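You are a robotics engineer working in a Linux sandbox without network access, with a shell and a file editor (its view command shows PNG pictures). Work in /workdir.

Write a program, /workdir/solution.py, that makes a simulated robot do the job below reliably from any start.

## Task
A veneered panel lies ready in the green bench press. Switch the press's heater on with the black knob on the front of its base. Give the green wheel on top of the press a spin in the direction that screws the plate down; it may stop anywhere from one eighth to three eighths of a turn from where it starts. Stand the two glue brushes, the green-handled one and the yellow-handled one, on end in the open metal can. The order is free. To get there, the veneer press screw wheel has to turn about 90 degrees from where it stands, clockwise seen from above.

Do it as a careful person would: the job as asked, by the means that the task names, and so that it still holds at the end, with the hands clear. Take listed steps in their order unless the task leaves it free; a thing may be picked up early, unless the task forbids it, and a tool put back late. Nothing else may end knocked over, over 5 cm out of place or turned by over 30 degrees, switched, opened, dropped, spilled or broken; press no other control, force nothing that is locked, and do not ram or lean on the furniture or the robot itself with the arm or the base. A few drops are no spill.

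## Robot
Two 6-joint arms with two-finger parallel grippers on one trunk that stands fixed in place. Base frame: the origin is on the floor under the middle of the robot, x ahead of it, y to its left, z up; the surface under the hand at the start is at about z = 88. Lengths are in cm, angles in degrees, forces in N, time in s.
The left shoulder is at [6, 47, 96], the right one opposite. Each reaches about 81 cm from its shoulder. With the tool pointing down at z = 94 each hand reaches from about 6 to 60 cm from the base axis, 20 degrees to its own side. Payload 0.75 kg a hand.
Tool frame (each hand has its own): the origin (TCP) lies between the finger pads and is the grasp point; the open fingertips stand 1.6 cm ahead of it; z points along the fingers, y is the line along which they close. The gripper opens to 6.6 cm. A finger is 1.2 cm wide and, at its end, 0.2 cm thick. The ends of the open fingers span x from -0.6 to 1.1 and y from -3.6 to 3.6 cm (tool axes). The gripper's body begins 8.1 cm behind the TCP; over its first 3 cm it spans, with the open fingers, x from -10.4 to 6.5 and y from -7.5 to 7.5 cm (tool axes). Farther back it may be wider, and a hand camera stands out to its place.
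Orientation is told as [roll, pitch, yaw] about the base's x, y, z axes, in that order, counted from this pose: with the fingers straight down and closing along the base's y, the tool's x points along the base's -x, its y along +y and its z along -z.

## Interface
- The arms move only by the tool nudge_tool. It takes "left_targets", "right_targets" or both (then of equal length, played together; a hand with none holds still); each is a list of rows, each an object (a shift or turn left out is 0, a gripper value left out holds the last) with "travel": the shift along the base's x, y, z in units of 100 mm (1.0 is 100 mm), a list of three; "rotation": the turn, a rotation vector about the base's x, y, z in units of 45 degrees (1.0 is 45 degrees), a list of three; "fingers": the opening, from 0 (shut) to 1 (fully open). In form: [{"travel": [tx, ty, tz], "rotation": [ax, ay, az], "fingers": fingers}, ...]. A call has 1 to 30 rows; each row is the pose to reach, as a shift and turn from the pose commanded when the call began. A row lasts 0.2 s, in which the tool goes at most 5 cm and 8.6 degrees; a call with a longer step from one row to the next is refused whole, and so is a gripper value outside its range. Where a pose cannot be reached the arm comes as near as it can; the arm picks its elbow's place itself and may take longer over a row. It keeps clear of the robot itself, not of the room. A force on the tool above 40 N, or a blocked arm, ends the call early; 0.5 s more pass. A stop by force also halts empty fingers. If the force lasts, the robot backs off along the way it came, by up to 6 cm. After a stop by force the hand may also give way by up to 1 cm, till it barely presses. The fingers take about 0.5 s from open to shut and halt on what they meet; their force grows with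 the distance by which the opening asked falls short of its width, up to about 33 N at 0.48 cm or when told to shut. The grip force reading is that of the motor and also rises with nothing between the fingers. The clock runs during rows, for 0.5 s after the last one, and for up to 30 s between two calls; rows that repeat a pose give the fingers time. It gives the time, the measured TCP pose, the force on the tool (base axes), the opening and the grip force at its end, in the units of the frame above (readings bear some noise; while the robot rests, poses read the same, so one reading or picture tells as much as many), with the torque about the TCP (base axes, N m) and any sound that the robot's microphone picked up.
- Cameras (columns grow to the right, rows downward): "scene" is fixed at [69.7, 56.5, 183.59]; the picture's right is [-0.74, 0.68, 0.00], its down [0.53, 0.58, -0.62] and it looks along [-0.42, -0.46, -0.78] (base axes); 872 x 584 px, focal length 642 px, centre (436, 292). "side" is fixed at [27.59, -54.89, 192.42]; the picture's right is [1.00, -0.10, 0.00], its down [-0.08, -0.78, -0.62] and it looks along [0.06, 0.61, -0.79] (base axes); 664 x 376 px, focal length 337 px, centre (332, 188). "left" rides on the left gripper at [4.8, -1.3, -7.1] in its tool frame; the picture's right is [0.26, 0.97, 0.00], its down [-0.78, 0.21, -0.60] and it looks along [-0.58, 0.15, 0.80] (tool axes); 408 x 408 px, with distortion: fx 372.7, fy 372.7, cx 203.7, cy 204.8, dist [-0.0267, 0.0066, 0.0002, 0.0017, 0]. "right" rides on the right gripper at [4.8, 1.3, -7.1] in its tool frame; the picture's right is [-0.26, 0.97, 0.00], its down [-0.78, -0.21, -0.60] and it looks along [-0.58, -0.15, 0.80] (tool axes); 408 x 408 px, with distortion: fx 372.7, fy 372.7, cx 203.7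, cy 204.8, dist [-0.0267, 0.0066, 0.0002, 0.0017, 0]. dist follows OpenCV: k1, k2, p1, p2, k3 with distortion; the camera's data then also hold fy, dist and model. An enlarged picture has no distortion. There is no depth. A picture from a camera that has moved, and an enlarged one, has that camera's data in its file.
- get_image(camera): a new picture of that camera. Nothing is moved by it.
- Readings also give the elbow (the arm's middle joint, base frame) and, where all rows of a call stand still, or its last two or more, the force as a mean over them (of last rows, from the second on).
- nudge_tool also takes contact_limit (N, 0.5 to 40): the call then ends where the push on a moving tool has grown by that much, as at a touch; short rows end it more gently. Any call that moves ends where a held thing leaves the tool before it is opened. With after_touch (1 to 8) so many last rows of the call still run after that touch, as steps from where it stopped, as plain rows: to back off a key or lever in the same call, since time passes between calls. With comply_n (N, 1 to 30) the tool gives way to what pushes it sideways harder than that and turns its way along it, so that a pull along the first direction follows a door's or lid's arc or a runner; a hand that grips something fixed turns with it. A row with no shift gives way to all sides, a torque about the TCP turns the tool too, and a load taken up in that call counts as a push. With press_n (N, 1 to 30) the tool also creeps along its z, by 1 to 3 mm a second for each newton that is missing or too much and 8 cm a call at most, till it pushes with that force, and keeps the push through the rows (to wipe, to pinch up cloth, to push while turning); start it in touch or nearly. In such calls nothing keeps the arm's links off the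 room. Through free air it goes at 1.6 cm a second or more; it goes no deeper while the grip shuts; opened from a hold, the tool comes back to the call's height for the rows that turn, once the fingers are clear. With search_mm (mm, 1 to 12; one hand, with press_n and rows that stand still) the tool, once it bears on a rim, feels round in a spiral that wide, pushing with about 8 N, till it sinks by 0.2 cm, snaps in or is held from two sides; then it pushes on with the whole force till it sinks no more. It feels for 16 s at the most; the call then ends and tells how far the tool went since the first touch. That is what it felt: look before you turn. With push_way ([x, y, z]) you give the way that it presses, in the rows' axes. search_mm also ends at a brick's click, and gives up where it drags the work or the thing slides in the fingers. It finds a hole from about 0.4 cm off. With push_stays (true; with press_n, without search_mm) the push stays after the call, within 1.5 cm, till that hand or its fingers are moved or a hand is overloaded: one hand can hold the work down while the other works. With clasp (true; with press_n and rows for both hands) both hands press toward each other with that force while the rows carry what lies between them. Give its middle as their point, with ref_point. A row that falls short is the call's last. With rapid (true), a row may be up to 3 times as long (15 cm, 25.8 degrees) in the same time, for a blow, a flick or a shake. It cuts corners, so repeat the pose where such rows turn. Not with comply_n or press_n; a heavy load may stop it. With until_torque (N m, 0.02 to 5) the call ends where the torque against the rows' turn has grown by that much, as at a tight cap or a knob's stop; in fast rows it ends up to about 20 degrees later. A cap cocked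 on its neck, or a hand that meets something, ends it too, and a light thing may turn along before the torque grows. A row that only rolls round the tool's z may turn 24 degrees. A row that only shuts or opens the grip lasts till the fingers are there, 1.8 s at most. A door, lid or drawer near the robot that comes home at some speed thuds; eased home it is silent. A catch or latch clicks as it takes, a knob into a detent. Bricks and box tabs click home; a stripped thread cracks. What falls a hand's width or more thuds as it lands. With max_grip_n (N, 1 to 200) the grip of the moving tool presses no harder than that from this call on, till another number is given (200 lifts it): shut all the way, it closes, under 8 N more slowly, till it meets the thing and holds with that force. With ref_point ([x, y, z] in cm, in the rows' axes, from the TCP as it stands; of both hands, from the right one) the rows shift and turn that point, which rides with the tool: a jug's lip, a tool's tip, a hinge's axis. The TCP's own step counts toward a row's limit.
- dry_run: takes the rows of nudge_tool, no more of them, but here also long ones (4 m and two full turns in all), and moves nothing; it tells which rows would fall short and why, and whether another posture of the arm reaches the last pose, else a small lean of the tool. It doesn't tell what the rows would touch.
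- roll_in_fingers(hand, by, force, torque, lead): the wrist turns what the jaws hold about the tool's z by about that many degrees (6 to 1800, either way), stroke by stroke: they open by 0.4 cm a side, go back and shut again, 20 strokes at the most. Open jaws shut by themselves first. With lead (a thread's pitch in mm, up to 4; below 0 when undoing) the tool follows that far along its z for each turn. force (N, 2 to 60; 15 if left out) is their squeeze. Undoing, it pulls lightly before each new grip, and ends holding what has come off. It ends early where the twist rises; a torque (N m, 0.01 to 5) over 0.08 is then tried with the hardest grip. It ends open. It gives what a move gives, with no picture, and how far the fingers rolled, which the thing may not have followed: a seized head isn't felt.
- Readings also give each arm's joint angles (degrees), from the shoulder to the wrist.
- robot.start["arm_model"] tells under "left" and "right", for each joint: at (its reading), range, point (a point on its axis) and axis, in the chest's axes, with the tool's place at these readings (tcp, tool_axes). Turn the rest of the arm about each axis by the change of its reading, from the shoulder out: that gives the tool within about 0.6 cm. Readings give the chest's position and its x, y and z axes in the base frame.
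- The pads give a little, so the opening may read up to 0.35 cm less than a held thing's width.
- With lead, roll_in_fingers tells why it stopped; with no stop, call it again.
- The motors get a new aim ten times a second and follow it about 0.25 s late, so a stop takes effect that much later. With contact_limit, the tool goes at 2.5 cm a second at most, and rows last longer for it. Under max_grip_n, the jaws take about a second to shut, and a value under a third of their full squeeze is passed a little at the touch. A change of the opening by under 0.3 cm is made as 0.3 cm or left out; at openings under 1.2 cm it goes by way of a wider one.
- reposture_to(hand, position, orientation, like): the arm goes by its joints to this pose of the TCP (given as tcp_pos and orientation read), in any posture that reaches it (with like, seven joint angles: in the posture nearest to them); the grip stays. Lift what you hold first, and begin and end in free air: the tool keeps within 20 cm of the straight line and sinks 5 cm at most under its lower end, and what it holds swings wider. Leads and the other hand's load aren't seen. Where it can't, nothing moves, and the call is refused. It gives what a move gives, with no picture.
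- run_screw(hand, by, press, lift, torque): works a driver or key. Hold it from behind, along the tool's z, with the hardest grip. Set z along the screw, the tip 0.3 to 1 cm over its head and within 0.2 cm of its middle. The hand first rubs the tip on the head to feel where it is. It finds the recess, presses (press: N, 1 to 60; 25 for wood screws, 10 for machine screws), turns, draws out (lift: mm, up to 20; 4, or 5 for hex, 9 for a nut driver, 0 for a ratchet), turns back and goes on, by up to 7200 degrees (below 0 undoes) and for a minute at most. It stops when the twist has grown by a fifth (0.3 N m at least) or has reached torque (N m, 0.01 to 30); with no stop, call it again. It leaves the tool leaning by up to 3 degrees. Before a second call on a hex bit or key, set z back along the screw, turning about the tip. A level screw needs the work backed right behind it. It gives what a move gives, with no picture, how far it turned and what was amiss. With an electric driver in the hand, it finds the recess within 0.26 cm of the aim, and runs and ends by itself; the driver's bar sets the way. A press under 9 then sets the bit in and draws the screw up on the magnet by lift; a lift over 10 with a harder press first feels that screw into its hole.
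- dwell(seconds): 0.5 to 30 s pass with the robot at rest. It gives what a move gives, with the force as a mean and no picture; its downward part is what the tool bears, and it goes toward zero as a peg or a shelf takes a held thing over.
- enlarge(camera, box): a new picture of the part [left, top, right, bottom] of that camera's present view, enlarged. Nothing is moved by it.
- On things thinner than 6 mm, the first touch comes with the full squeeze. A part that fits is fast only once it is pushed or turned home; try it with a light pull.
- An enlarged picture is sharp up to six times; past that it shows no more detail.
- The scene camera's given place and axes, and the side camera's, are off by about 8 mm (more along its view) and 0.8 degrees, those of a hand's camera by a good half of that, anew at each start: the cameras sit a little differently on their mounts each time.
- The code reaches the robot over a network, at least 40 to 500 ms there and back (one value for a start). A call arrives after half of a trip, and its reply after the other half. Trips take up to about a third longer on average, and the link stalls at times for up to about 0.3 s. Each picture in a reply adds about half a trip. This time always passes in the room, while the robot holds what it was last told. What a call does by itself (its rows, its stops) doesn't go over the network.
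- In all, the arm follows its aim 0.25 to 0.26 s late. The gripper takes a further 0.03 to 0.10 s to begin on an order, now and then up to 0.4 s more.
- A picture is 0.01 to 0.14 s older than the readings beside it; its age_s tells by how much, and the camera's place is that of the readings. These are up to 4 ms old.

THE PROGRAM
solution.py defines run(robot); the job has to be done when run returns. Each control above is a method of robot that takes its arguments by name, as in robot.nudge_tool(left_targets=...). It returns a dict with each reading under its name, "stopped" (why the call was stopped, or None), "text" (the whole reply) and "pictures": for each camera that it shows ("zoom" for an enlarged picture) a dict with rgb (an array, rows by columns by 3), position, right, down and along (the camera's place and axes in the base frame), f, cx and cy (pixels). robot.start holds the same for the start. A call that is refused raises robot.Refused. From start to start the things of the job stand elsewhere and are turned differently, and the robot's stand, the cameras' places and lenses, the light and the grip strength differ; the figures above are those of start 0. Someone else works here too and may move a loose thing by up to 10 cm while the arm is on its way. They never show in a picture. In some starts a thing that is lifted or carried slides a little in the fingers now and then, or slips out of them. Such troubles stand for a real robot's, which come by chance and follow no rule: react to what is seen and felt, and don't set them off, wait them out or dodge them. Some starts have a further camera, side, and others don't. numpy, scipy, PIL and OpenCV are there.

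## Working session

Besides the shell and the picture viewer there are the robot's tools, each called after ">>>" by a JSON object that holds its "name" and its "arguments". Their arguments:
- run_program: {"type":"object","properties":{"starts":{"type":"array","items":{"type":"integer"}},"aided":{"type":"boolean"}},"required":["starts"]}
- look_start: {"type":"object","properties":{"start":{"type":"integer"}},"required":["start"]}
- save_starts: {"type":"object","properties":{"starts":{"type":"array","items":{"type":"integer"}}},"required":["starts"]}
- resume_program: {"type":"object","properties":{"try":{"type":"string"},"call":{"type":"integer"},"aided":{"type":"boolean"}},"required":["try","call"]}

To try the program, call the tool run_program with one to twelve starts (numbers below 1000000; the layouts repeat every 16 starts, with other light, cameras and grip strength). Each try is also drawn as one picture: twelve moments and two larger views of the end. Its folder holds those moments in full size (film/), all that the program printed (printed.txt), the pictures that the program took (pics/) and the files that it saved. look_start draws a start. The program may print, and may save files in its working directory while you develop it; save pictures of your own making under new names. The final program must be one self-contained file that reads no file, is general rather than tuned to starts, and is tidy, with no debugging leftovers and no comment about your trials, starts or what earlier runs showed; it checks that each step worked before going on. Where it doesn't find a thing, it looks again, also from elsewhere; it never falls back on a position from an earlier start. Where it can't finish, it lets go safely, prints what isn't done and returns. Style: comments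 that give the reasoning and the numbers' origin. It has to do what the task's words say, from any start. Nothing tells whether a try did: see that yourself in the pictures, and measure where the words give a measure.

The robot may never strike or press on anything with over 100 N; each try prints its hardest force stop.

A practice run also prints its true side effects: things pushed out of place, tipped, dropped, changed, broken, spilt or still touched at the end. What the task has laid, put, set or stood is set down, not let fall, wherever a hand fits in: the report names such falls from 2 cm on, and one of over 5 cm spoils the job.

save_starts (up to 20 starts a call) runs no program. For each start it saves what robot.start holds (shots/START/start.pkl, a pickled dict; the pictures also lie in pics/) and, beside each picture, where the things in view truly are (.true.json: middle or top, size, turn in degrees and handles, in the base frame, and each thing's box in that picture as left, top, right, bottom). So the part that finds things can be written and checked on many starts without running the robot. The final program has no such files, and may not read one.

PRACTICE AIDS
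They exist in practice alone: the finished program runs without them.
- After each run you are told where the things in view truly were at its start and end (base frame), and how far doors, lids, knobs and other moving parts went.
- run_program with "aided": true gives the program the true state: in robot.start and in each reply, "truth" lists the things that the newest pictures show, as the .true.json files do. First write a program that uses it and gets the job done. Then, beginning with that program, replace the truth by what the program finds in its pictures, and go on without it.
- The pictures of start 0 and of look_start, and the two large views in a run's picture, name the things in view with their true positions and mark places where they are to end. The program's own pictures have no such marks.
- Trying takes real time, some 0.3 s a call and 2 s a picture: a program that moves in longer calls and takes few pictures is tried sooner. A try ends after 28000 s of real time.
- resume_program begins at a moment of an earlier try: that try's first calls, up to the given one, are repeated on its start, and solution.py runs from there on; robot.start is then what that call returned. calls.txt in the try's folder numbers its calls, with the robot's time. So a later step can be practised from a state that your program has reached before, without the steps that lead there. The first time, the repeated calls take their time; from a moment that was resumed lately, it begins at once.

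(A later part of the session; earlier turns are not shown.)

```bash
cd /workdir && ls && cat mk.sh && wc -l src/* && cat src/a_head.py src/b_vision.py
```

```text
__pycache__
crop.py
ctx.sh
e1.py
e10.py
e11.py
e12.py
e2.py
e3.py
e4.py
e5.py
e6.py
e7.py
e8.py
e9.py
ed.py
ev.sh
final.py
kin.py
lib0.py
lib1.py
m1.png
meas.py
mg.py
mk.sh
mont.py
my
pics
plan1.py
rel.py
rs_tail.py
runs
shots
sol_024.py
solution.py
src
src_016
src_018
src_024
src_035
start0
summ.py
t1.py
t10.py
t11.py
t12.py
t13.py
t14.py
t15.py
t16.py
t17.py
t18.py
t19.py
t2.py
t20.py
t21.py
t22.py
t23.py
t24.py
t25.py
t26.py
t27.py
t28.py
t29.py
t3.py
t30.py
t31.py
t32.py
t33.py
t34.py
t35.py
t36.py
t37.py
t38.py
t39.py
t4.py
t40.py
t41.py
t42.py
t43.py
t5.py
t6.py
t7.py
t8.py
t9.py
tile.py
tq.sh
tr.sh
tv.py
vis1.py
vis2.py
vis3.py
x1.py
x2.py
x3.py
#!/bin/bash
cd /workdir; cat src/[a-y]_*.py > final.py
if [ "$1" = final ]; then cp final.py solution.py; else cat final.py src/z_dev.py > solution.py; echo "PARTS='${1:-wkb}'" >> solution.py; fi
python3 -m py_compile solution.py && wc -l solution.py
  133 src/a_head.py
  434 src/b_vision.py
  315 src/c_arm.py
  224 src/d_job.py
  500 src/e_brush.py
   78 src/z_dev.py
 1684 total
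"""Turn the veneer press's wheel, switch its heater on and stand two glue brushes in the can.

The fixed cameras are a few centimetres off at the bench, and the hand lies up to 2 cm and
6 degrees from where its motors read it. So the fixed cameras only tell where to look. Each
grasp is aimed with the hand's own camera, from nearly the posture of the grasp, where the same
error lies on camera and fingers and drops out. Heights are found by touch.

Lengths are in cm, angles in degrees. A pose is (place of the TCP, matrix of the tool's axes).
"""
import functools
import operator
from collections import namedtuple

import cv2
import numpy as np

EX, EY, EZ = np.eye(3)
RATING = operator.itemgetter(0)  # candidates are kept as (score or cost, thing)
BENCH = 88.0  # from the task

# Sizes of the things, measured in enlarged pictures.
WHEEL_Z, RIM_RADIUS, RIM_TUBE = 122.3, 10.2, 0.8  # middle line and half thickness of the rim
CRANK_RADIUS, CRANK_HEIGHT = 7.2, 5.5  # the wheel's black handle: from the hub, over the rim
KNOB_FROM_WHEEL = np.array([-15.0, 13.0, -30.7])  # to the middle of the knob's white plate
PLATE_HALF = 2.5
KNOB_FRONT = 2.7  # the knob's bar stands out this far from the plate
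KNOB_ON = 45.0  # the pointer stands at -45 for off and at its stop, +45, for on
CAN_RADIUS, CAN_MOUTH = 6.0, 5.75  # outer and inner edge of the rim
CAN_FLOOR, CAN_TOP = BENCH + 0.5, BENCH + 11.0
BRUSH_LENGTH, HANDLE_LENGTH = 19.5, 13.0  # then 3 cm of ferrule and 3.5 cm of bristles
BRUSH_Z = BENCH + 0.6  # axis of a lying brush
HANDLE_HALF = {"green": 0.70, "yellow": 0.80}  # half the handles' widths
HANDLE_LEVEL = {"green": 0.15, "yellow": 0.7}  # a handle's layer is above this, wood's is below
HANDLE_HEIGHT, HANDLE_ROUND = 1.0, 0.35  # and the radius of their edges


class Trouble(Exception):
    """An attempt cannot go on; the text tells why."""


# ---------------------------------------------------------------------------------- geometry

def turn(vector):
    """Matrix of a rotation vector in degrees."""
    return cv2.Rodrigues(np.radians(np.asarray(vector, float)))[0]


def turn_between(start, end):
    """Rotation vector, in degrees, that takes one set of axes to another."""
    return np.degrees(cv2.Rodrigues(end @ start.T)[0].ravel())


def unit(vectors):
    return vectors / np.linalg.norm(vectors, axis=-1, keepdims=True)


def heading(azimuth):
    """Level unit vector(s) for azimuth(s) counted from +x toward +y."""
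    a = np.radians(azimuth)
    return np.stack([np.cos(a), np.sin(a), np.zeros_like(a)], -1)


def azimuth_of(vector):
    return np.degrees(np.arctan2(vector[1], vector[0]))


def wrap(angle):
    return (angle + 180) % 360 - 180


def at_height(point, z):
    return np.array([point[0], point[1], z])


def level_distance(a, b):
    return np.hypot(a[0] - b[0], a[1] - b[1])


def tool_axes(azimuth, tilt):
    """Fingers tilted from straight down toward an azimuth, the camera on their near side."""
    return turn(EZ * azimuth) @ turn(-EY * tilt) @ np.diag([-1.0, 1.0, -1.0])


def overhand_axes(azimuth, tilt):
    """The same with the camera on the far side, which is on top of tilted fingers."""
    return tool_axes(azimuth, tilt) @ turn(EZ * 180)


def carried(pose, points):
    """Base-frame places of points that are given in the tool frame."""
    return pose[0] + points @ pose[1].T


def shifted(pose, by):
    return pose[0] + by, pose[1]


def lattice(xs, ys, zs):
    return np.array([(x, y, z) for x in xs for y in ys for z in zs], float)


def raster(centre, across, down, reach, step):
    """A square raster of points in the plane that two unit vectors span."""
    ticks = np.arange(-reach, reach + step / 2, step)
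    return centre + ticks[None, :, None] * across + ticks[:, None, None] * down


# ------------------------------------------------------------------------- shape of the hand

# Sections of a finger as (z, x from, x to, y from, y to; y from its pad), and the hull of rail,
# camera, motor and wrist: from the task's figures and from pictures of the hand.
FINGER = ((1.6, -0.2, 0.85, 0.0, 0.15), (-0.5, -0.9, 1.3, 0.1, 0.95), (-2.5, -1.5, 1.9, 0.3, 1.8),
          (-5.0, -2.4, 2.7, 0.5, 2.6))
HAND_BODY = np.concatenate([
    lattice((-1.8, 2.0), np.linspace(-7.5, 7.5, 7), (-8.1, -10.8)),
    lattice((4.8, 6.5), (-2.5, 0.0, 2.5), (-7.0, -9.0)),
    lattice((-10.4,), (-2.2, 2.2), (-9.5,)), lattice((-11.8,), (-2.2, 2.2), (-12.0,)),
    lattice((-7.0,), (-2.2, 2.2), (-11.3, -14.0)),
    lattice((-4.0, 3.0), (-3.5, 3.5), (-14.0, -18.0, -22.0))])
FULLY_OPEN = 6.6
PAD = np.array([0.3, 0.0, 1.1])  # middle of the fingertips' pads


def finger_points(opening, side):
    return np.array([(x, side * (opening / 2 + out), z) for z, x0, x1, y0, y1 in FINGER
                     for x in (x0, x1) for out in (y0, y1)])


@functools.lru_cache(None)
def hand_points(opening):
    return np.concatenate([finger_points(opening, 1), finger_points(opening, -1), HAND_BODY])


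# ---------------------------------------------------------------------------------- pictures

class Picture:
    """One picture with its camera. Whatever is read outside it or behind the hand is NaN."""

    def __init__(self, data, shift=0.0):
        self.data = data
        self.eye = np.asarray(data["position"], float) + shift
        self.axes = np.array([data["right"], data["down"], data["along"]], float)
        # In logarithms, exposure and colour cast only add constants, which contrasts cancel.
        rgb = np.asarray(data["rgb"], np.float32)
        red, green, blue = np.moveaxis(np.log(rgb + 15), -1, 0)
        bright = np.log(rgb.mean(2) + 20)
        self.layers = {"bright": bright, "dark": -bright,
                       "green": green - np.maximum(red, blue),
                       "yellow": np.minimum(red, green) - blue,
                       "warm": red - blue,
                       "hollow": blue - red - 0.3 * bright,
                       "wood": rgb[..., 0] - rgb[..., 2]}

    def project(self, points):
        data = self.data
        local = (points - self.eye) @ self.axes.T
        depth = np.where(local[..., 2] > 0.5, local[..., 2], np.nan)
        x, y = local[..., 0] / depth, local[..., 1] / depth
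        if data.get("dist") is not None:
            k1, k2, p1, p2, k3 = data["dist"]
            r = np.minimum(x * x + y * y, 1.0)  # the polynomial folds back far outside the view
            radial = 1 + r * (k1 + r * (k2 + r * k3))
            x, y = (x * radial + 2 * p1 * x * y + p2 * (r + 2 * x * x),
                    y * radial + p1 * (r + 2 * y * y) + 2 * p2 * x * y)
        focal_y = data.get("fy") or data["f"]
        return np.stack([data["cx"] + data["f"] * x, data["cy"] + focal_y * y], -1) - 0.5

    def silhouette(self, points, margin=0):
        """Mask of the pixels that the convex hull of some points covers."""
        pixels = self.project(points)
        pixels = pixels[~np.isnan(pixels[:, 0])].round().astype(np.int32)
        mask = np.zeros(self.layers["bright"].shape, np.uint8)
        if len(pixels):
            cv2.fillConvexPoly(mask, cv2.convexHull(pixels), 1)
        return cv2.dilate(mask, np.ones((2 * margin + 1,) * 2, np.uint8)) > 0

    def hide(self, points):
        """Blank what lies behind the convex hull of some points."""
        mask = self.silhouette(points, 4)
        for layer in self.layers.values():
            layer[mask] = np.nan

    def read_pixels(self, layer, pixels):
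        rows = np.nan_to_num(pixels, nan=-9.0).astype(np.float32).reshape(-1, pixels.shape[-2], 2)
        values = cv2.remap(self.layers[layer], rows, None, cv2.INTER_LINEAR,
                           borderMode=cv2.BORDER_CONSTANT, borderValue=float("nan"))
        return values.reshape(pixels.shape[:-1])

    def read(self, layer, points):
        return self.read_pixels(layer, self.project(points))


def seen_mean(values, least=0.3):
    """Mean over the last axis of what is in view, made small where little of it is."""
    return np.nansum(values, -1) / np.maximum((~np.isnan(values)).sum(-1),
                                              least * values.shape[-1])


def camera_shift(views):
    """How far a hand camera sits from its given place, in the tool frame.

    Pictures of the open, dark fingers tell it: their edges, moved by the right amount, have
    the brighter side outward all along. Three ever finer rasters are searched.
    """
    tip = np.array([[0.85, 3.45, 1.6], [0.85, 3.3, 1.6], [-0.17, 3.3, 1.6]])
    edges = ((tip[0] + [0.45, 0.78, -2.0], tip[0]), (tip[1], tip[2]),
             (tip[2], tip[2] + [-0.81, 0.23, -2.5]))
    points = np.concatenate([np.linspace(a, b, 14)[1:-1] for a, b in edges])
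    ways = np.repeat([unit(b - a) for a, b in edges], 12, 0)
    points, ways = np.r_[points, points * [1, -1, 1]], np.r_[ways, -ways * [1, -1, 1]]
    shift = np.zeros(3)
    for reach, count, gap in ((1.0, 21, 4.0), (0.12, 13, 1.5), (0.02, 7, 1.5)):
        ticks = np.linspace(-reach, reach, count)
        score = 0.0
        for picture, pose in views:
            tried = shift + lattice(ticks, ticks, 2 * ticks) @ views[0][0].axes @ views[0][1][1]
            along = (picture.project(carried(pose, points + 0.05 * ways))
                     - picture.project(carried(pose, points)))
            inward = unit(along[:, ::-1] * [1, -1]) * gap
            pixels = picture.project(carried(pose, points - tried[:, None]))
            contrast = (picture.read_pixels("bright", pixels - inward)
                        - picture.read_pixels("bright", pixels + inward))
            score = score + np.tanh(np.nan_to_num(contrast)).mean(1)
        shift = tried[score.argmax()]
    return shift


def fit_outline(picture, layer, model, spread, reaches, least_step):
    """Move a model until its outline lies on the edges where a layer falls off outward.

    model(x) gives points on the middle line of the thing's edge, their tangents (anticlockwise
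    as seen) and the edge's radius. x starts at zero and is drawn back to it by `spread`, its
    standard deviations. Each round looks `reach` cm to both sides of the outline.
    Returns x and, for each point, 1 if it lies on an edge, 0 if not, NaN if it is out of view.
    """
    def outline(x):
        points, tangents, radius = model(x)
        outward = unit(np.cross(points - picture.eye, tangents))
        return points + np.reshape(radius, (-1, 1)) * outward, outward

    spread = np.asarray(spread, float)
    x = np.zeros(len(spread))
    ticks = np.linspace(-1, 1, 41)
    for reach in reaches:
        points, outward = outline(x)
        pixels = picture.project(points)
        normal = picture.project(points + np.reshape(reach, (-1, 1)) * outward) - pixels
        span = np.maximum(np.linalg.norm(normal, axis=1), 5.0)
        normal = np.nan_to_num(unit(normal))
        profile = picture.read_pixels(
            layer, pixels[:, None] + ticks[:, None] * (normal * span[:, None])[:, None])
        steps = np.nan_to_num(profile[:, :-8] - profile[:, 8:])
        peak = steps.max(1, keepdims=True)
        near_peak = abs(np.arange(33) - steps.argmax(1)[:, None]) < 8
        weights = np.clip(steps - 0.6 * peak, 0, None) * near_peak + 1e-9
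        edges = pixels + normal * (span * (weights @ ticks[4:-4]) / weights.sum(1))[:, None]
        in_view = ~np.isnan(profile[:, 16:25]).any(1)
        used = in_view & (peak[:, 0] > least_step)

        def misses(tried):
            return np.nan_to_num(((picture.project(outline(tried)[0]) - edges) * normal).sum(1))

        for _ in range(5):  # Gauss-Newton; far-off edges belong to other things and count less
            miss = misses(x)
            slopes = np.stack([misses(x + d) - miss for d in np.diag(spread) * 1e-3]) * 1e3
            trust = used / (1 + (miss / np.nan_to_num(0.2 * span, nan=1.0)) ** 2)
            x = x - spread * np.linalg.solve((slopes * trust) @ slopes.T + np.eye(len(x)),
                                             (slopes * trust) @ miss + x / spread)
    return x, np.where(in_view, used & (abs(misses(x)) < 2.0), np.nan)


def best_shift(picture, layer, inside, outside, shifts):
    """The shift of a pattern at which a layer is higher inside than outside at most points."""
    contrast = (picture.read(layer, inside + shifts[:, None])
                - picture.read(layer, outside + shifts[:, None]))
    score = seen_mean(np.tanh(4 * contrast), 0.5)
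    return shifts[score.argmax()], score.max()


def find_circle(picture, layer, guess, reach, inner, outer):
    """Middle and score of the best level circle at the guess's height."""
    ring = heading(np.arange(0, 360, 7.5))
    for step in (0.45, 0.1):
        centres = raster(guess, EX, EY, reach, step).reshape(-1, 3)
        guess, score = best_shift(picture, layer, inner * ring, outer * ring, centres)
        reach = 1.5 * step
    return guess, score


def fit_ring(picture, layer, guess, radius, tube, error):
    """Middle of a ring that looks level but for the camera's error, and what shows of it."""
    angles = np.arange(0, 360, 5.0)

    def model(x):
        tilt = turn([x[3], x[4], 0]).T
        return guess + x[:3] + radius * heading(angles) @ tilt, heading(angles + 90) @ tilt, tube

    x, found = fit_outline(picture, layer, model, (3, 3, error / 2, error, error),
                           (1.2, 0.7, 0.4, 0.3), 0.15)
    return guess + x[:3], found


# --------------------------------------------------------------------- the things in pictures

def find_can(picture, guess, reach):
    """Middle of the can's mouth in a hand's picture, or None.

    Its inside is greyer and darker than what lies around it. It may seem 3 cm too high or low.
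    """
    best = (0.65, None)
    for rise in (0.0, -2.0, 2.0):
        centre, _ = find_circle(picture, "hollow", guess + rise * EZ, reach,
                                CAN_MOUTH - 0.5, CAN_MOUTH + 0.7)
        centre, found = fit_ring(picture, "dark", centre, CAN_MOUTH, 0.0, 3.0)
        if np.nansum(found) >= 12 and abs(centre[2] - guess[2]) < 4.5:
            score = seen_mean(found, 0.22) + np.nansum(found) / 500
            best = max(best, (score, centre), key=RATING)
    return best[1]


def spot_wheel(picture):
    """Middle and score of the best green disc of the wheel's size, anywhere within reach."""
    return find_circle(picture, "green", np.array([55.0, 5.0, WHEEL_Z]), 38,
                       RIM_RADIUS + 0.2, RIM_RADIUS + 1.7)


def crank_scores(picture):
    """For each degree of azimuth about the hub: how well the wheel's handle shows there, 0 to 1."""
    centre, score = spot_wheel(picture)
    if score < 0.3:
        return np.zeros(360)
    centre, _ = fit_ring(picture, "green", centre, RIM_RADIUS, RIM_TUBE, 1.0)
    # The handle is a dark post with brighter flanks. Its top may blend into a dark floor, so it
    # is the bright disc in front of its foot that tells where it stands along the line of sight.
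    feet = centre + CRANK_RADIUS * heading(np.arange(360.0))[:, None]
    posts = feet + np.linspace(0.6, CRANK_HEIGHT - 0.3, 10)[:, None] * EZ
    across = unit(np.cross(posts - picture.eye, EZ))
    left, inner_left, inner_right, right = (picture.read("bright", posts + out * across)
                                            for out in (-1.4, -0.35, 0.35, 1.4))
    post = seen_mean(np.tanh(2 * np.minimum(left - inner_left, right - inner_right)), 0.8)
    downward = unit(np.cross(feet - picture.eye, across[:, :1]))
    foot = (picture.read("bright", feet + np.array([[0.9], [1.2]]) * downward)
            - picture.read("bright", feet - np.array([[0.3], [0.6]]) * downward))
    return np.clip(post, 0, 1) * (0.6 + 0.4 * seen_mean(np.tanh(2 * foot)))


def crank_azimuth(pictures):
    """Azimuth of the wheel's handle that fits all these pictures best, or None."""
    score = sum(crank_scores(picture) for picture in pictures)
    if score.max() < 0.3:
        return None
    apart = wrap(np.arange(360.0) - score.argmax())
    weights = np.clip(score - 0.7 * score.max(), 0, None) * (abs(apart) < 25)
    return score.argmax() + weights @ apart / weights.sum()


def find_crank(picture, guess, reach):
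    """Foot of the wheel's handle as the hand sees it from the side, or None."""
    heights = np.linspace(0.7, CRANK_HEIGHT - 0.6, 12)
    radii = np.interp(heights, (0, 3.2), (0.6, 0.9))  # it is slimmer at the foot
    left = unit(np.cross(EZ, guess - picture.eye))
    ends = np.array([-0.3, 0.0, 0.3])[:, None] * left
    post = np.concatenate([heights[:, None] * EZ, heights[:, None] * EZ,
                           CRANK_HEIGHT * EZ + ends, ends])
    counts = (12, 12, 3, 3)
    outward = np.repeat([left, -left, EZ, -EZ], counts, 0)
    radius = np.r_[radii, radii, np.full(6, 0.1)]
    edge = post + radius[:, None] * outward
    ticks = np.arange(-reach, reach + 0.1, 0.3)
    shifts = lattice(ticks[::4], ticks, ticks) @ np.array([np.cross(left, EZ), left, EZ])
    foot, _ = best_shift(picture, "dark", edge - 0.35 * outward, edge + 0.35 * outward,
                         guess + shifts)
    tangents = np.repeat([-EZ, EZ, left, -left], counts, 0)

    def model(x):
        lean = turn(x[3] * np.cross(left, EZ)).T
        return foot + x[:3] + post @ lean, tangents @ lean, radius

    x, found = fit_outline(picture, "dark", model, (2, 2, 2, 4), (0.6, 0.4, 0.25), 0.2)
    return foot + x[:3] if seen_mean(found, 0.5) > 0.7 else None


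def find_plate(picture, guess, axes):
    """Middle and axes (x into the press) of the white square behind the knob, or None."""
    plane = raster(guess, axes[:, 1], axes[:, 2], 9.0, 0.1)
    view = picture.read("bright", plane)
    if np.isnan(view).mean() > 0.95:
        return None
    view = np.where(np.isnan(view), np.nanmedian(view), view).astype(np.float32)
    matches = []
    for scale in np.arange(0.75, 1.35, 0.05):  # the plate may be nearer or farther than thought
        half = int(32 * scale)
        v, u = np.mgrid[-half:half + 1, -half:half + 1] * 0.1 / scale
        pattern = (np.maximum(abs(u), abs(v)) < PLATE_HALF) & (np.hypot(u, v) > 1.5)
        _, match, _, (column, row) = cv2.minMaxLoc(
            cv2.matchTemplate(view, pattern.astype(np.float32), cv2.TM_CCOEFF_NORMED))
        sight = plane[row + half, column + half] - picture.eye
        matches.append((match, picture.eye + sight / scale))
    centre = max(matches, key=RATING)[1]
    outward = np.repeat([EY, -EY, EZ, -EZ], 24, 0)
    tangents = np.cross(outward, EX)
    square = PLATE_HALF * (outward + np.tile(np.linspace(-0.92, 0.92, 24), 4)[:, None] * tangents)

    def model(x):
        tried = turn(x[3:]) @ axes
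        return centre + x[:3] + square @ tried.T, tangents @ tried.T, 0.0

    x, found = fit_outline(picture, "bright", model, (2, 2, 2, 4, 4, 4), (0.5, 0.25, 0.15), 0.2)
    return (centre + x[:3], turn(x[3:]) @ axes) if np.nansum(found) >= 45 else None


def pointer_angle(picture, plate, axes):
    """Angle of the white line on the knob's bar, clockwise from straight up, or None."""
    angles = np.arange(-70.0, 71.0)
    way = np.array([turn(axes[:, 0] * angle) @ axes[:, 2] for angle in angles])[:, None]
    line = plate - KNOB_FRONT * axes[:, 0] + np.linspace(0.35, 0.85, 6)[:, None] * way
    aside = 0.27 * np.cross(way, axes[:, 0])
    flanks = (picture.read("bright", line + aside) + picture.read("bright", line - aside)) / 2
    score = seen_mean(picture.read("bright", line) - flanks, 1.0)
    weights = np.clip(score - 0.7 * score.max(), 0, None)
    return weights @ angles / weights.sum() if score.max() > 0.5 else None


Brush = namedtuple("Brush", "centre way")  # way: unit vector from the handle toward the bristles


def brush_points(brush):
    return brush.centre + np.linspace(-0.5, 0.5, 14)[:, None] * BRUSH_LENGTH * brush.way


def reversed_brush(brush):
    """The same handle with the bristles at its other end."""
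    return Brush(brush.centre - (BRUSH_LENGTH - HANDLE_LENGTH) * brush.way, -brush.way)


def pointed_brush(picture, brush):
    """The brush with its bristles at the ferrule's end, and how sure that is, from 0 to 2.

    The grey ferrule is some 0.45 less warm than the wood beside it; past the butt there is only
    wood. Either end tells the direction, and an end that is hidden has no vote.
    """
    along = HANDLE_LENGTH - BRUSH_LENGTH / 2 + np.linspace(0.5, 2.5, 9)[:, None]
    aside = 2.0 * np.cross(EZ, brush.way)
    votes = []
    for centre, way in (brush, reversed_brush(brush)):
        ferrule = centre + 0.4 * EZ + along * way
        wood = np.fmax(picture.read("warm", ferrule + aside), picture.read("warm", ferrule - aside))
        votes.append(seen_mean(np.sign(wood - picture.read("warm", ferrule) - 0.2), 1.0))
    return (brush if votes[0] >= votes[1] else reversed_brush(brush)), abs(votes[0] - votes[1])


def spot_brush(picture, colour, guess, reach):
    """The best strip of a handle's size and colour on the bench, as a rough Brush and a score."""
    step = 0.3
    plane = raster(guess, EX, EY, reach + HANDLE_LENGTH / 2, step)
    view = picture.read(colour, plane)
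    in_view = (~np.isnan(view)).astype(np.float32)
    view = np.nan_to_num(view)
    v, u = np.mgrid[-25:26, -25:26] * step
    best = (-np.inf, guess, EX)
    for way in heading(np.arange(0, 180, 4.0)):
        along, across = u * way[0] + v * way[1], v * way[0] - u * way[1]
        means = []
        for offset in (-1.8, 1.8, 0.0):
            strip = (np.clip((HANDLE_LENGTH / 2 - abs(along)) / step + 0.5, 0, 1)
                     * np.clip((0.45 - abs(across - offset)) / step + 0.5, 0, 1))
            strip = (strip / strip.sum()).astype(np.float32)
            total, share = (cv2.filter2D(image, -1, strip, borderType=cv2.BORDER_CONSTANT)
                            for image in (view, in_view))
            means.append(np.where(share > 0.4, total / np.maximum(share, 0.4), np.nan))
        # Weighted by the share in view, the strip does not slip under a finger or off the picture.
        score = np.nan_to_num(means[2] - np.maximum(means[0], means[1])) * (0.7 + 0.3 * share)
        if score.max() > best[0]:
            best = (score.max(), plane.reshape(-1, 3)[score.argmax()], way)
    score, middle, way = best
    brush = Brush(middle + (BRUSH_LENGTH - HANDLE_LENGTH) / 2 * way, way)
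    return pointed_brush(picture, brush)[0], score


def fit_handle(picture, colour, rough, half_width, half_height):
    """The Brush that fits the handle's outline, or None unless both sides and an end show.

    The handle is a box with rounded edges: an inner box, grown by the rounding's radius.
    """
    stations = np.linspace(1.2, HANDLE_LENGTH - 0.8, 16)[:, None] - BRUSH_LENGTH / 2
    offsets = np.linspace(-0.25, 0.25, 6)[:, None]
    counts = (16, 16, 6, 6)

    def placed(x):
        rise = rough.way[2] + np.radians(x[4])
        return Brush(start + x[:3], unit(heading(azimuth_of(rough.way) + x[3]) + rise * EZ))

    def model(x):
        centre, way = placed(x)
        left = unit(np.cross(EZ, way))
        half = half_width + x[5] - HANDLE_ROUND
        up = (half_height - HANDLE_ROUND) * EZ

        def edge(middle, outward, depth):
            """The inner box's upper or lower edge, whichever stands out as seen."""
            middle = middle + depth * outward
            return middle - up * np.tanh(((picture.eye - middle) @ outward))[:, None]

        sides = [edge(centre + stations * way, side * left, half) for side in (-1, 1)]
        butt = edge(centre + offsets * left, -way, BRUSH_LENGTH / 2 - HANDLE_ROUND)
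        neck = centre + (HANDLE_LENGTH - BRUSH_LENGTH / 2) * way + 0.5 * EZ + offsets * left
        return (np.concatenate(sides + [butt, neck]),
                np.repeat([way, -way, -left, left], counts, 0),
                np.repeat([HANDLE_ROUND] * 3 + [0.0], counts))

    reaches = [np.repeat(sides_and_ends, (32, 12))
               for sides_and_ends in ((1.2, 2.5), (0.7, 1.5), (0.5, 0.8), (0.4, 0.4))]
    # A shaded flank is richer in colour than the top, and can lure the outline to one side.
    for aside in (0.0, 0.45, -0.45):
        start = rough.centre + aside * np.cross(EZ, rough.way)
        x, found = fit_outline(picture, colour, model, (3, 3, 1.5, 10, 3, 0.03), reaches, 0.12)
        end_shows = max(seen_mean(found[32:38], 1.0), seen_mean(found[38:], 1.0)) > 0.6
        if end_shows and seen_mean(found[:32], 0.3) > 0.75:
            return placed(x)
    return None


def fit_brush(picture, colour, rough):
    """The brush that lies on the bench near a rough place, or None.

    The handle's width tells its distance. If that puts it deeper in the bench than the hand's
    own error explains, it has rolled onto its narrow side.
    """
    halves = HANDLE_HALF[colour], HANDLE_HEIGHT / 2
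    for section, deepest in ((halves, 1.8), (halves[::-1], 3.0)):
        brush = fit_handle(picture, colour, rough, *section)
        if brush is not None and -deepest < brush.centre[2] - BRUSH_Z < 4:
            return brush
    return None


def find_standing(picture, colour, can):
    """The brush of that colour that stands on the can's floor and leans on its rim, or None.

    All places of the foot and of the touch on the rim are tried, with either end down. The
    handle's colour has to show inside the can, which a brush that lies near it cannot do.
    """
    floor = raster(np.zeros(3), EX, EY, 5.0, 0.5).reshape(-1, 3)
    feet = at_height(can, can[2] + CAN_FLOOR - CAN_TOP) + floor[np.linalg.norm(floor, axis=1) < 5.1]
    along = np.linspace(0.6, HANDLE_LENGTH - 0.6, 14)[:, None]
    best = (0.0, None)
    for rest in can + (CAN_MOUTH - 0.7) * heading(np.arange(0, 360, 4.0)):
        up = unit(rest - feet)
        for sign, handle in ((-1, along), (1, BRUSH_LENGTH - along)):
            points = feet[:, None] + handle * up[:, None]
            sight = points - picture.eye
            aside = 1.4 * unit(np.cross(sight, up[:, None]))
            flanks = np.fmax(picture.read(colour, points + aside),
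                             picture.read(colour, points - aside))
            excess = picture.read(colour, points) - np.fmax(flanks + 0.12, HANDLE_LEVEL[colour])
            # What lies under the rim shows only through the mouth.
            crossing = picture.eye + sight * (can[2] - picture.eye[2]) / sight[..., 2:]
            under = points[..., 2] < can[2]
            hidden = under & (np.linalg.norm(crossing - can, axis=-1) > CAN_MOUTH)
            matches = np.where(hidden, np.nan, np.tanh(8 * excess))
            score = np.nansum(matches, 1) * (np.nansum(matches * under, 1) > 1.5)
            if score.max() > best[0]:
                k = score.argmax()
                best = score.max(), Brush(feet[k] + BRUSH_LENGTH / 2 * up[k], -sign * up[k])
    return best[1] if best[0] > 4.5 else None
```

```bash
cd /workdir && cat src/c_arm.py
```

```text
# ------------------------------------------------------------------------------ what is where

def gap_to_cylinder(points, axis, radius, bottom, top):
    out = np.hypot(points[:, 0] - axis[0], points[:, 1] - axis[1]) - radius
    over = np.maximum(points[:, 2] - top, bottom - points[:, 2])
    return (np.hypot(np.maximum(out, 0), np.maximum(over, 0))
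            + np.minimum(np.maximum(out, over), 0)).min()


def gap_to_box(points, half_x, half_y, top):
    out = np.c_[abs(points[:, :2]) - [half_x, half_y], points[:, 2] - top]
    return (np.linalg.norm(np.maximum(out, 0), axis=1) + np.minimum(out.max(1), 0)).min()


def gap_to_brush(points, brush):
    along = np.clip((points - brush.centre) @ brush.way, -BRUSH_LENGTH / 2, BRUSH_LENGTH / 2)
    return np.linalg.norm(points - brush.centre - along[:, None] * brush.way, axis=1).min() - 0.9


class Room:
    """The latest known places of the things, and how far points are from them."""

    def __init__(self):
        self.wheel = None
        self.crank_start = None  # azimuth of the wheel's handle before it is turned
        self.can = None
        self.lying = {}
        self.standing = {}
        self.seen_standing = set()
        self.failed_grips = {colour: [] for colour in HANDLE_HALF}

    def move_can(self, place):
        """Note a new place of the can; what stands in it goes along."""
        place = at_height(place, CAN_TOP)
        self.standing = {colour: Brush(brush.centre + place - self.can, brush.way)
                         for colour, brush in self.standing.items()}
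        self.can = place

    def press_gap(self, points):
        if self.wheel is None:
            return np.inf
        local = points - at_height(self.wheel, 0)
        # Base, platen, frame, and the wheel with its handle.
        return min(gap_to_box(local, 15, 19, 96), gap_to_box(local, 13, 15, 105),
                   gap_to_box(local, 3.5, 20.5, 121),
                   gap_to_cylinder(points, self.wheel, 11.2, 120.5, 129))

    def can_gap(self, points):
        if self.can is None:
            return np.inf
        return gap_to_cylinder(points, self.can, CAN_RADIUS, 0, CAN_TOP)

    def standing_gap(self, points):
        return min((gap_to_brush(points, brush) for brush in self.standing.values()),
                   default=np.inf)

    def gap(self, points):
        return min(self.press_gap(points), self.can_gap(points), self.standing_gap(points))


# -------------------------------------------------------------------------------------- arms

# From robot.start["arm_model"]: lengths of upper arm, forearm and hand, the angle by which the
# upper arm leads its joint's reading, and the ranges of the six joints.
UPPER_ARM, FOREARM, HAND, LEAD = 30.59, 30.0, 20.0, 11.27
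JOINT_LOW = np.array([-175, -104, 2, -175, -105, -175.0])
JOINT_HIGH = np.array([175, 70, 178, 175, 126, 175.0])
ROW_SHIFT, ROW_TURN, CALL_ROWS = 3.5, 7.5, 30  # a row may take 5 cm and 8.6 degrees
NOTHING = np.zeros((0, 3))


class Arm:
    """Kinematics, moves and the camera of one arm."""

    def __init__(self, robot, side):
        self.robot, self.side = robot, side
        self.mirror = 1 if side == "right" else -1
        self.shoulder = np.array([6.0, -47.0 * self.mirror, 96.0])
        self.reply = robot.start
        self.home = self.pose
        self.load = NOTHING  # points of what the fingers hold, in the tool frame
        self.finger_views = [(Picture(robot.start["pictures"][side]), self.pose)]
        self.camera_shift = camera_shift(self.finger_views)

    @property
    def pose(self):
        roll, pitch, yaw = self.reply[self.side + "_orientation"]
        axes = turn(EZ * yaw) @ turn(EY * pitch) @ turn(EX * roll) @ tool_axes(0, 0)
        return np.array(self.reply[self.side + "_tcp_pos"], float), axes

    @property
    def joints(self):
        return np.array(self.reply[self.side + "_joint angles"], float)[[0, 1, 3, 4, 5, 6]]

    @property
    def opening(self):
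        return self.reply[self.side + "_grip_width"]

    def pose_at(self, q):
        upper, fore = np.radians([q[1] + LEAD, q[1] + q[2]])
        swing = turn(EZ * q[0] * self.mirror)
        axes = (swing @ turn(EY * (q[1] + q[2])) @ turn(EZ * q[3] * self.mirror)
                @ turn(EY * q[4]) @ turn(EZ * q[5] * self.mirror))
        wrist = swing @ [UPPER_ARM * np.sin(upper) + FOREARM * np.sin(fore), 0,
                         UPPER_ARM * np.cos(upper) + FOREARM * np.cos(fore)]
        return self.shoulder + wrist + HAND * axes[:, 2], axes

    def forearm(self, q):
        """Points on the underside and the flanks of the forearm, which is about 8 cm thick."""
        upper, fore = np.radians([q[1] + LEAD, q[1] + q[2]])
        axis = (UPPER_ARM * np.array([np.sin(upper), 0, np.cos(upper)])
                + np.linspace(0, FOREARM, 9)[:, None, None] * [np.sin(fore), 0, np.cos(fore)])
        points = axis + 4 * np.array([EY, -EY, [np.cos(fore), 0, -np.sin(fore)]])
        return self.shoulder + points.reshape(-1, 3) @ turn(EZ * q[0] * self.mirror).T

    def forearm_gap(self, room, *poses):
        return room.gap(np.concatenate([self.forearm(self.joints_for(pose)) for pose in poses]))

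    def joints_for(self, pose):
        """Joint angles with the elbow up and the wrist bent as at the start, or None."""
        wrist = pose[0] - HAND * pose[1][:, 2] - self.shoulder
        span = np.linalg.norm(wrist)
        if not 5 < span < UPPER_ARM + FOREARM:
            return None
        swing = azimuth_of(wrist)
        upper = np.degrees(
            np.arctan2(np.hypot(wrist[0], wrist[1]), wrist[2])
            - np.arccos((UPPER_ARM ** 2 + span ** 2 - FOREARM ** 2) / (2 * UPPER_ARM * span)))
        bend = np.degrees(
            np.arccos((span ** 2 - UPPER_ARM ** 2 - FOREARM ** 2) / (2 * UPPER_ARM * FOREARM)))
        rest = (turn(EZ * swing) @ turn(EY * (upper + bend))).T @ pose[1]
        q = np.array([swing * self.mirror, upper - LEAD, bend + LEAD,
                      self.mirror * azimuth_of(rest[:, 2]),
                      np.degrees(np.arccos(np.clip(rest[2, 2], -1, 1))),
                      self.mirror * azimuth_of([-rest[2, 0], rest[2, 1]])])
        return q if min((q - JOINT_LOW).min(), (JOINT_HIGH - q).min()) > 5 else None

    def strain(self, *poses):
        """How awkward a run of poses is: 0 is easy, infinite is out of reach.

        A stretched elbow turns the joints' friction into large force readings, and a straight
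        wrist has to spin round for small moves.
        """
        qs = [self.joints_for(pose) for pose in poses]
        if any(q is None or q[2] < 33 or q[4] < 10 for q in qs):
            return np.inf
        leap = abs(np.diff(qs, axis=0)).max(initial=0)
        if leap > 90:
            return np.inf
        return leap / 60 + max(max(0, 55 - q[2]) / 10 + max(0, 30 - q[4]) / 10
                               + max(0, q[4] - 112) / 10 + max(0, abs(q[3]) - 140) / 15
                               + max(0, abs(q[5]) - 155) / 10 for q in qs)

    def follow(self, poses, opening=None, rest=0, step=ROW_SHIFT, **options):
        """Go through poses; False if the robot stopped on the way.

        Rows count from the last command, and are given here from the measured pose. So what the
        soft joints fell short by is added to the command.
        """
        path = [self.pose]
        for place, axes in poses:
            last_place, last_axes = path[-1]
            shift, swing = place - last_place, turn_between(last_axes, axes)
            count = int(max(np.linalg.norm(shift) / step, np.linalg.norm(swing) / ROW_TURN)) + 1
            path += [(last_place + shift * k / count, turn(swing * k / count) @ last_axes)
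                     for k in range(1, count + 1)]
        path += [path[-1]] * rest
        for first in range(0, len(path) - 1, CALL_ROWS):
            base_place, base_axes = path[first]
            rows = [{"travel": ((place - base_place) / 10).tolist(),
                     "rotation": (turn_between(base_axes, axes) / 45).tolist()}
                    for place, axes in path[first + 1:first + 1 + CALL_ROWS]]
            if opening is not None:
                rows[0]["fingers"] = min(1.0, opening / FULLY_OPEN)
            self.reply = self.robot.nudge_tool(**{self.side + "_targets": rows}, **options)
            if self.reply["stopped"]:
                return False
        return True

    def go(self, *poses, **options):
        """A move through free air, where a stop means trouble, and so does falling far short."""
        if not self.follow(poses, **options):
            raise Trouble(self.reply["stopped"])
        if np.linalg.norm(self.pose[0] - poses[-1][0]) > 5:  # the soft joints explain up to 4 cm
            raise Trouble("the arm did not get there")

    def settle(self, pose, within):
        for _ in range(3):
            if np.linalg.norm(self.pose[0] - pose[0]) > within:
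                self.go(pose, step=1.0, rest=1)

    def set_fingers(self, opening, **options):
        """A stop on force halts empty fingers part way, which would pass for a grip: ask again."""
        for _ in range(3):
            if self.follow([self.pose], opening, rest=2, **options):
                return

    def travel(self, pose, room, opening=None):
        """A long move, even in the joints, and bowed out where that would pass too near things."""
        start, end = self.joints, self.joints_for(pose)
        if end is None:
            raise Trouble("out of reach")
        hull = np.concatenate([hand_points(FULLY_OPEN), self.load])

        def joint_path(bow, count):
            t = np.linspace(0, 1, count)[:, None]
            return start + t * (end - start) + 4 * t * (1 - t) * bow

        def gap(q):
            if min((q - JOINT_LOW).min(), (JOINT_HIGH - q).min(), q[2] - 25, q[4] - 5) < 0:
                return -np.inf
            points = carried(self.pose_at(q), hull)
            over_clutter = points[:, 2].min() - BENCH - 8
            return min(room.gap(np.concatenate([points, self.forearm(q)])), over_clutter)

        wanted = min(4.0, gap(start), gap(end)) - 0.5
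        bows = np.random.default_rng(0).normal(size=(150, 6)) * [15, 15, 15, 25, 15, 25]
        best = (-np.inf, np.zeros(6))
        for bow in bows * np.linspace(0, 1.2, len(bows))[:, None]:
            least = min(gap(q) for q in joint_path(bow, 25)[1:-1])
            best = max(best, (least, bow), key=RATING)
            if least >= wanted:
                break
        poses = [self.pose]
        for between in map(self.pose_at, joint_path(best[1], 300)):
            if (np.linalg.norm(between[0] - poses[-1][0]) > 0.85 * ROW_SHIFT
                    or np.linalg.norm(turn_between(poses[-1][1], between[1])) > 0.85 * ROW_TURN):
                poses.append(between)
        self.go(*poses[1:], pose, opening=opening)

    def snap(self):
        """A picture of the hand's camera, with that camera's true place."""
        data = self.robot.get_image(camera=self.side)["pictures"][self.side]
        if len(self.finger_views) < 3 and self.opening > FULLY_OPEN - 0.1:
            self.finger_views.append((Picture(data), self.pose))
            self.camera_shift = camera_shift(self.finger_views)
        return Picture(data, self.pose[1] @ self.camera_shift)

    def without_fingers(self, picture):
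        for side in (1, -1):
            picture.hide(carried(self.pose, finger_points(self.opening, side)))
        return picture

    def look(self):
        return self.without_fingers(self.snap())

    def with_close_ups(self, picture, place, reach):
        """The hand's present picture, and then, as they are asked for, enlarged ones of a place.

        Beside the black fingers a bright bench can wash out. An enlarged picture is exposed for
        its own part of the view.
        """
        yield picture
        pixels = picture.project(place + reach * heading(np.arange(0, 360, 15.0)))
        pixels = np.clip(pixels[~np.isnan(pixels[:, 0])], 0, picture.layers["bright"].shape[::-1])
        if len(pixels) and np.ptp(pixels, axis=0).min() > 40:
            box = np.r_[pixels.min(0), pixels.max(0)].astype(int).tolist()
            for _ in range(2):  # the exposure also varies from one picture to the next
                data = self.robot.enlarge(camera=self.side, box=box)["pictures"]["zoom"]
                yield self.without_fingers(Picture(data, self.pose[1] @ self.camera_shift))

    def aimed(self, target, axes, sight, distance):
        """The pose with these axes whose camera sees a place along a line of the tool frame."""
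        camera = np.array([4.8, 1.3 * self.mirror, -7.1])  # from the task
        return target - axes @ (camera + distance * unit(sight)), axes

    def view_pose(self, target, room, views):
        """The easiest free pose that shows a place between the open fingertips, or None.

        views are the tool's axes to choose from, the best first.
        """
        sight = np.array([-0.48, -0.14 * self.mirror, 0.87])
        options = []
        for rank, axes in enumerate(views):
            for nearer in (0.0, 4.0, 8.0):
                pose = self.aimed(target, axes, sight, 37 - nearer)
                strain, points = self.strain(pose), carried(pose, hand_points(FULLY_OPEN))
                if strain < np.inf and min(room.gap(points), self.forearm_gap(room, pose),
                                           points[:, 2].min() - BENCH - 8) > 4:
                    options.append((strain + 0.7 * rank + nearer / 4, pose))
        return min(options, key=RATING, default=(np.inf, None))[1]

    def withdraw(self):
        """Loosen the grip and leave whatever the hand is near, back along the fingers."""
        self.load = NOTHING
        self.set_fingers(max(self.opening, 3.3), max_grip_n=200)
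        place, axes = self.pose
        self.follow([(place - 8 * axes[:, 2] + 2 * EZ, axes)], step=1.5)

    def park(self, room):
        """Back to where the arm started; if the way is barred, it stays clear where it is."""
        try:
            if np.linalg.norm(self.pose[0] - self.home[0]) > 3:
                self.travel(self.home, room, FULLY_OPEN)
        except Trouble:
            self.withdraw()

    def unload(self, newtons):
        """Ease a downward push. The arm yields 1 mm a newton; its friction keeps it in place."""
        self.follow([shifted(self.pose, 0.1 * newtons * EZ)])

    def feel_down(self, depth):
        """Creep down until the hand bears on something; False if it finds nothing that deep.

        The joints' friction would set off a stop on force, whereas pressing leaves it out.
        """
        start = self.pose[0][2]
        while start - self.pose[0][2] < depth:
            before = self.pose[0][2]
            self.follow([self.pose], rest=7, press_n=6, push_way=[0, 0, -1])
            if before - self.pose[0][2] < 0.2:
                return True
        return False
```

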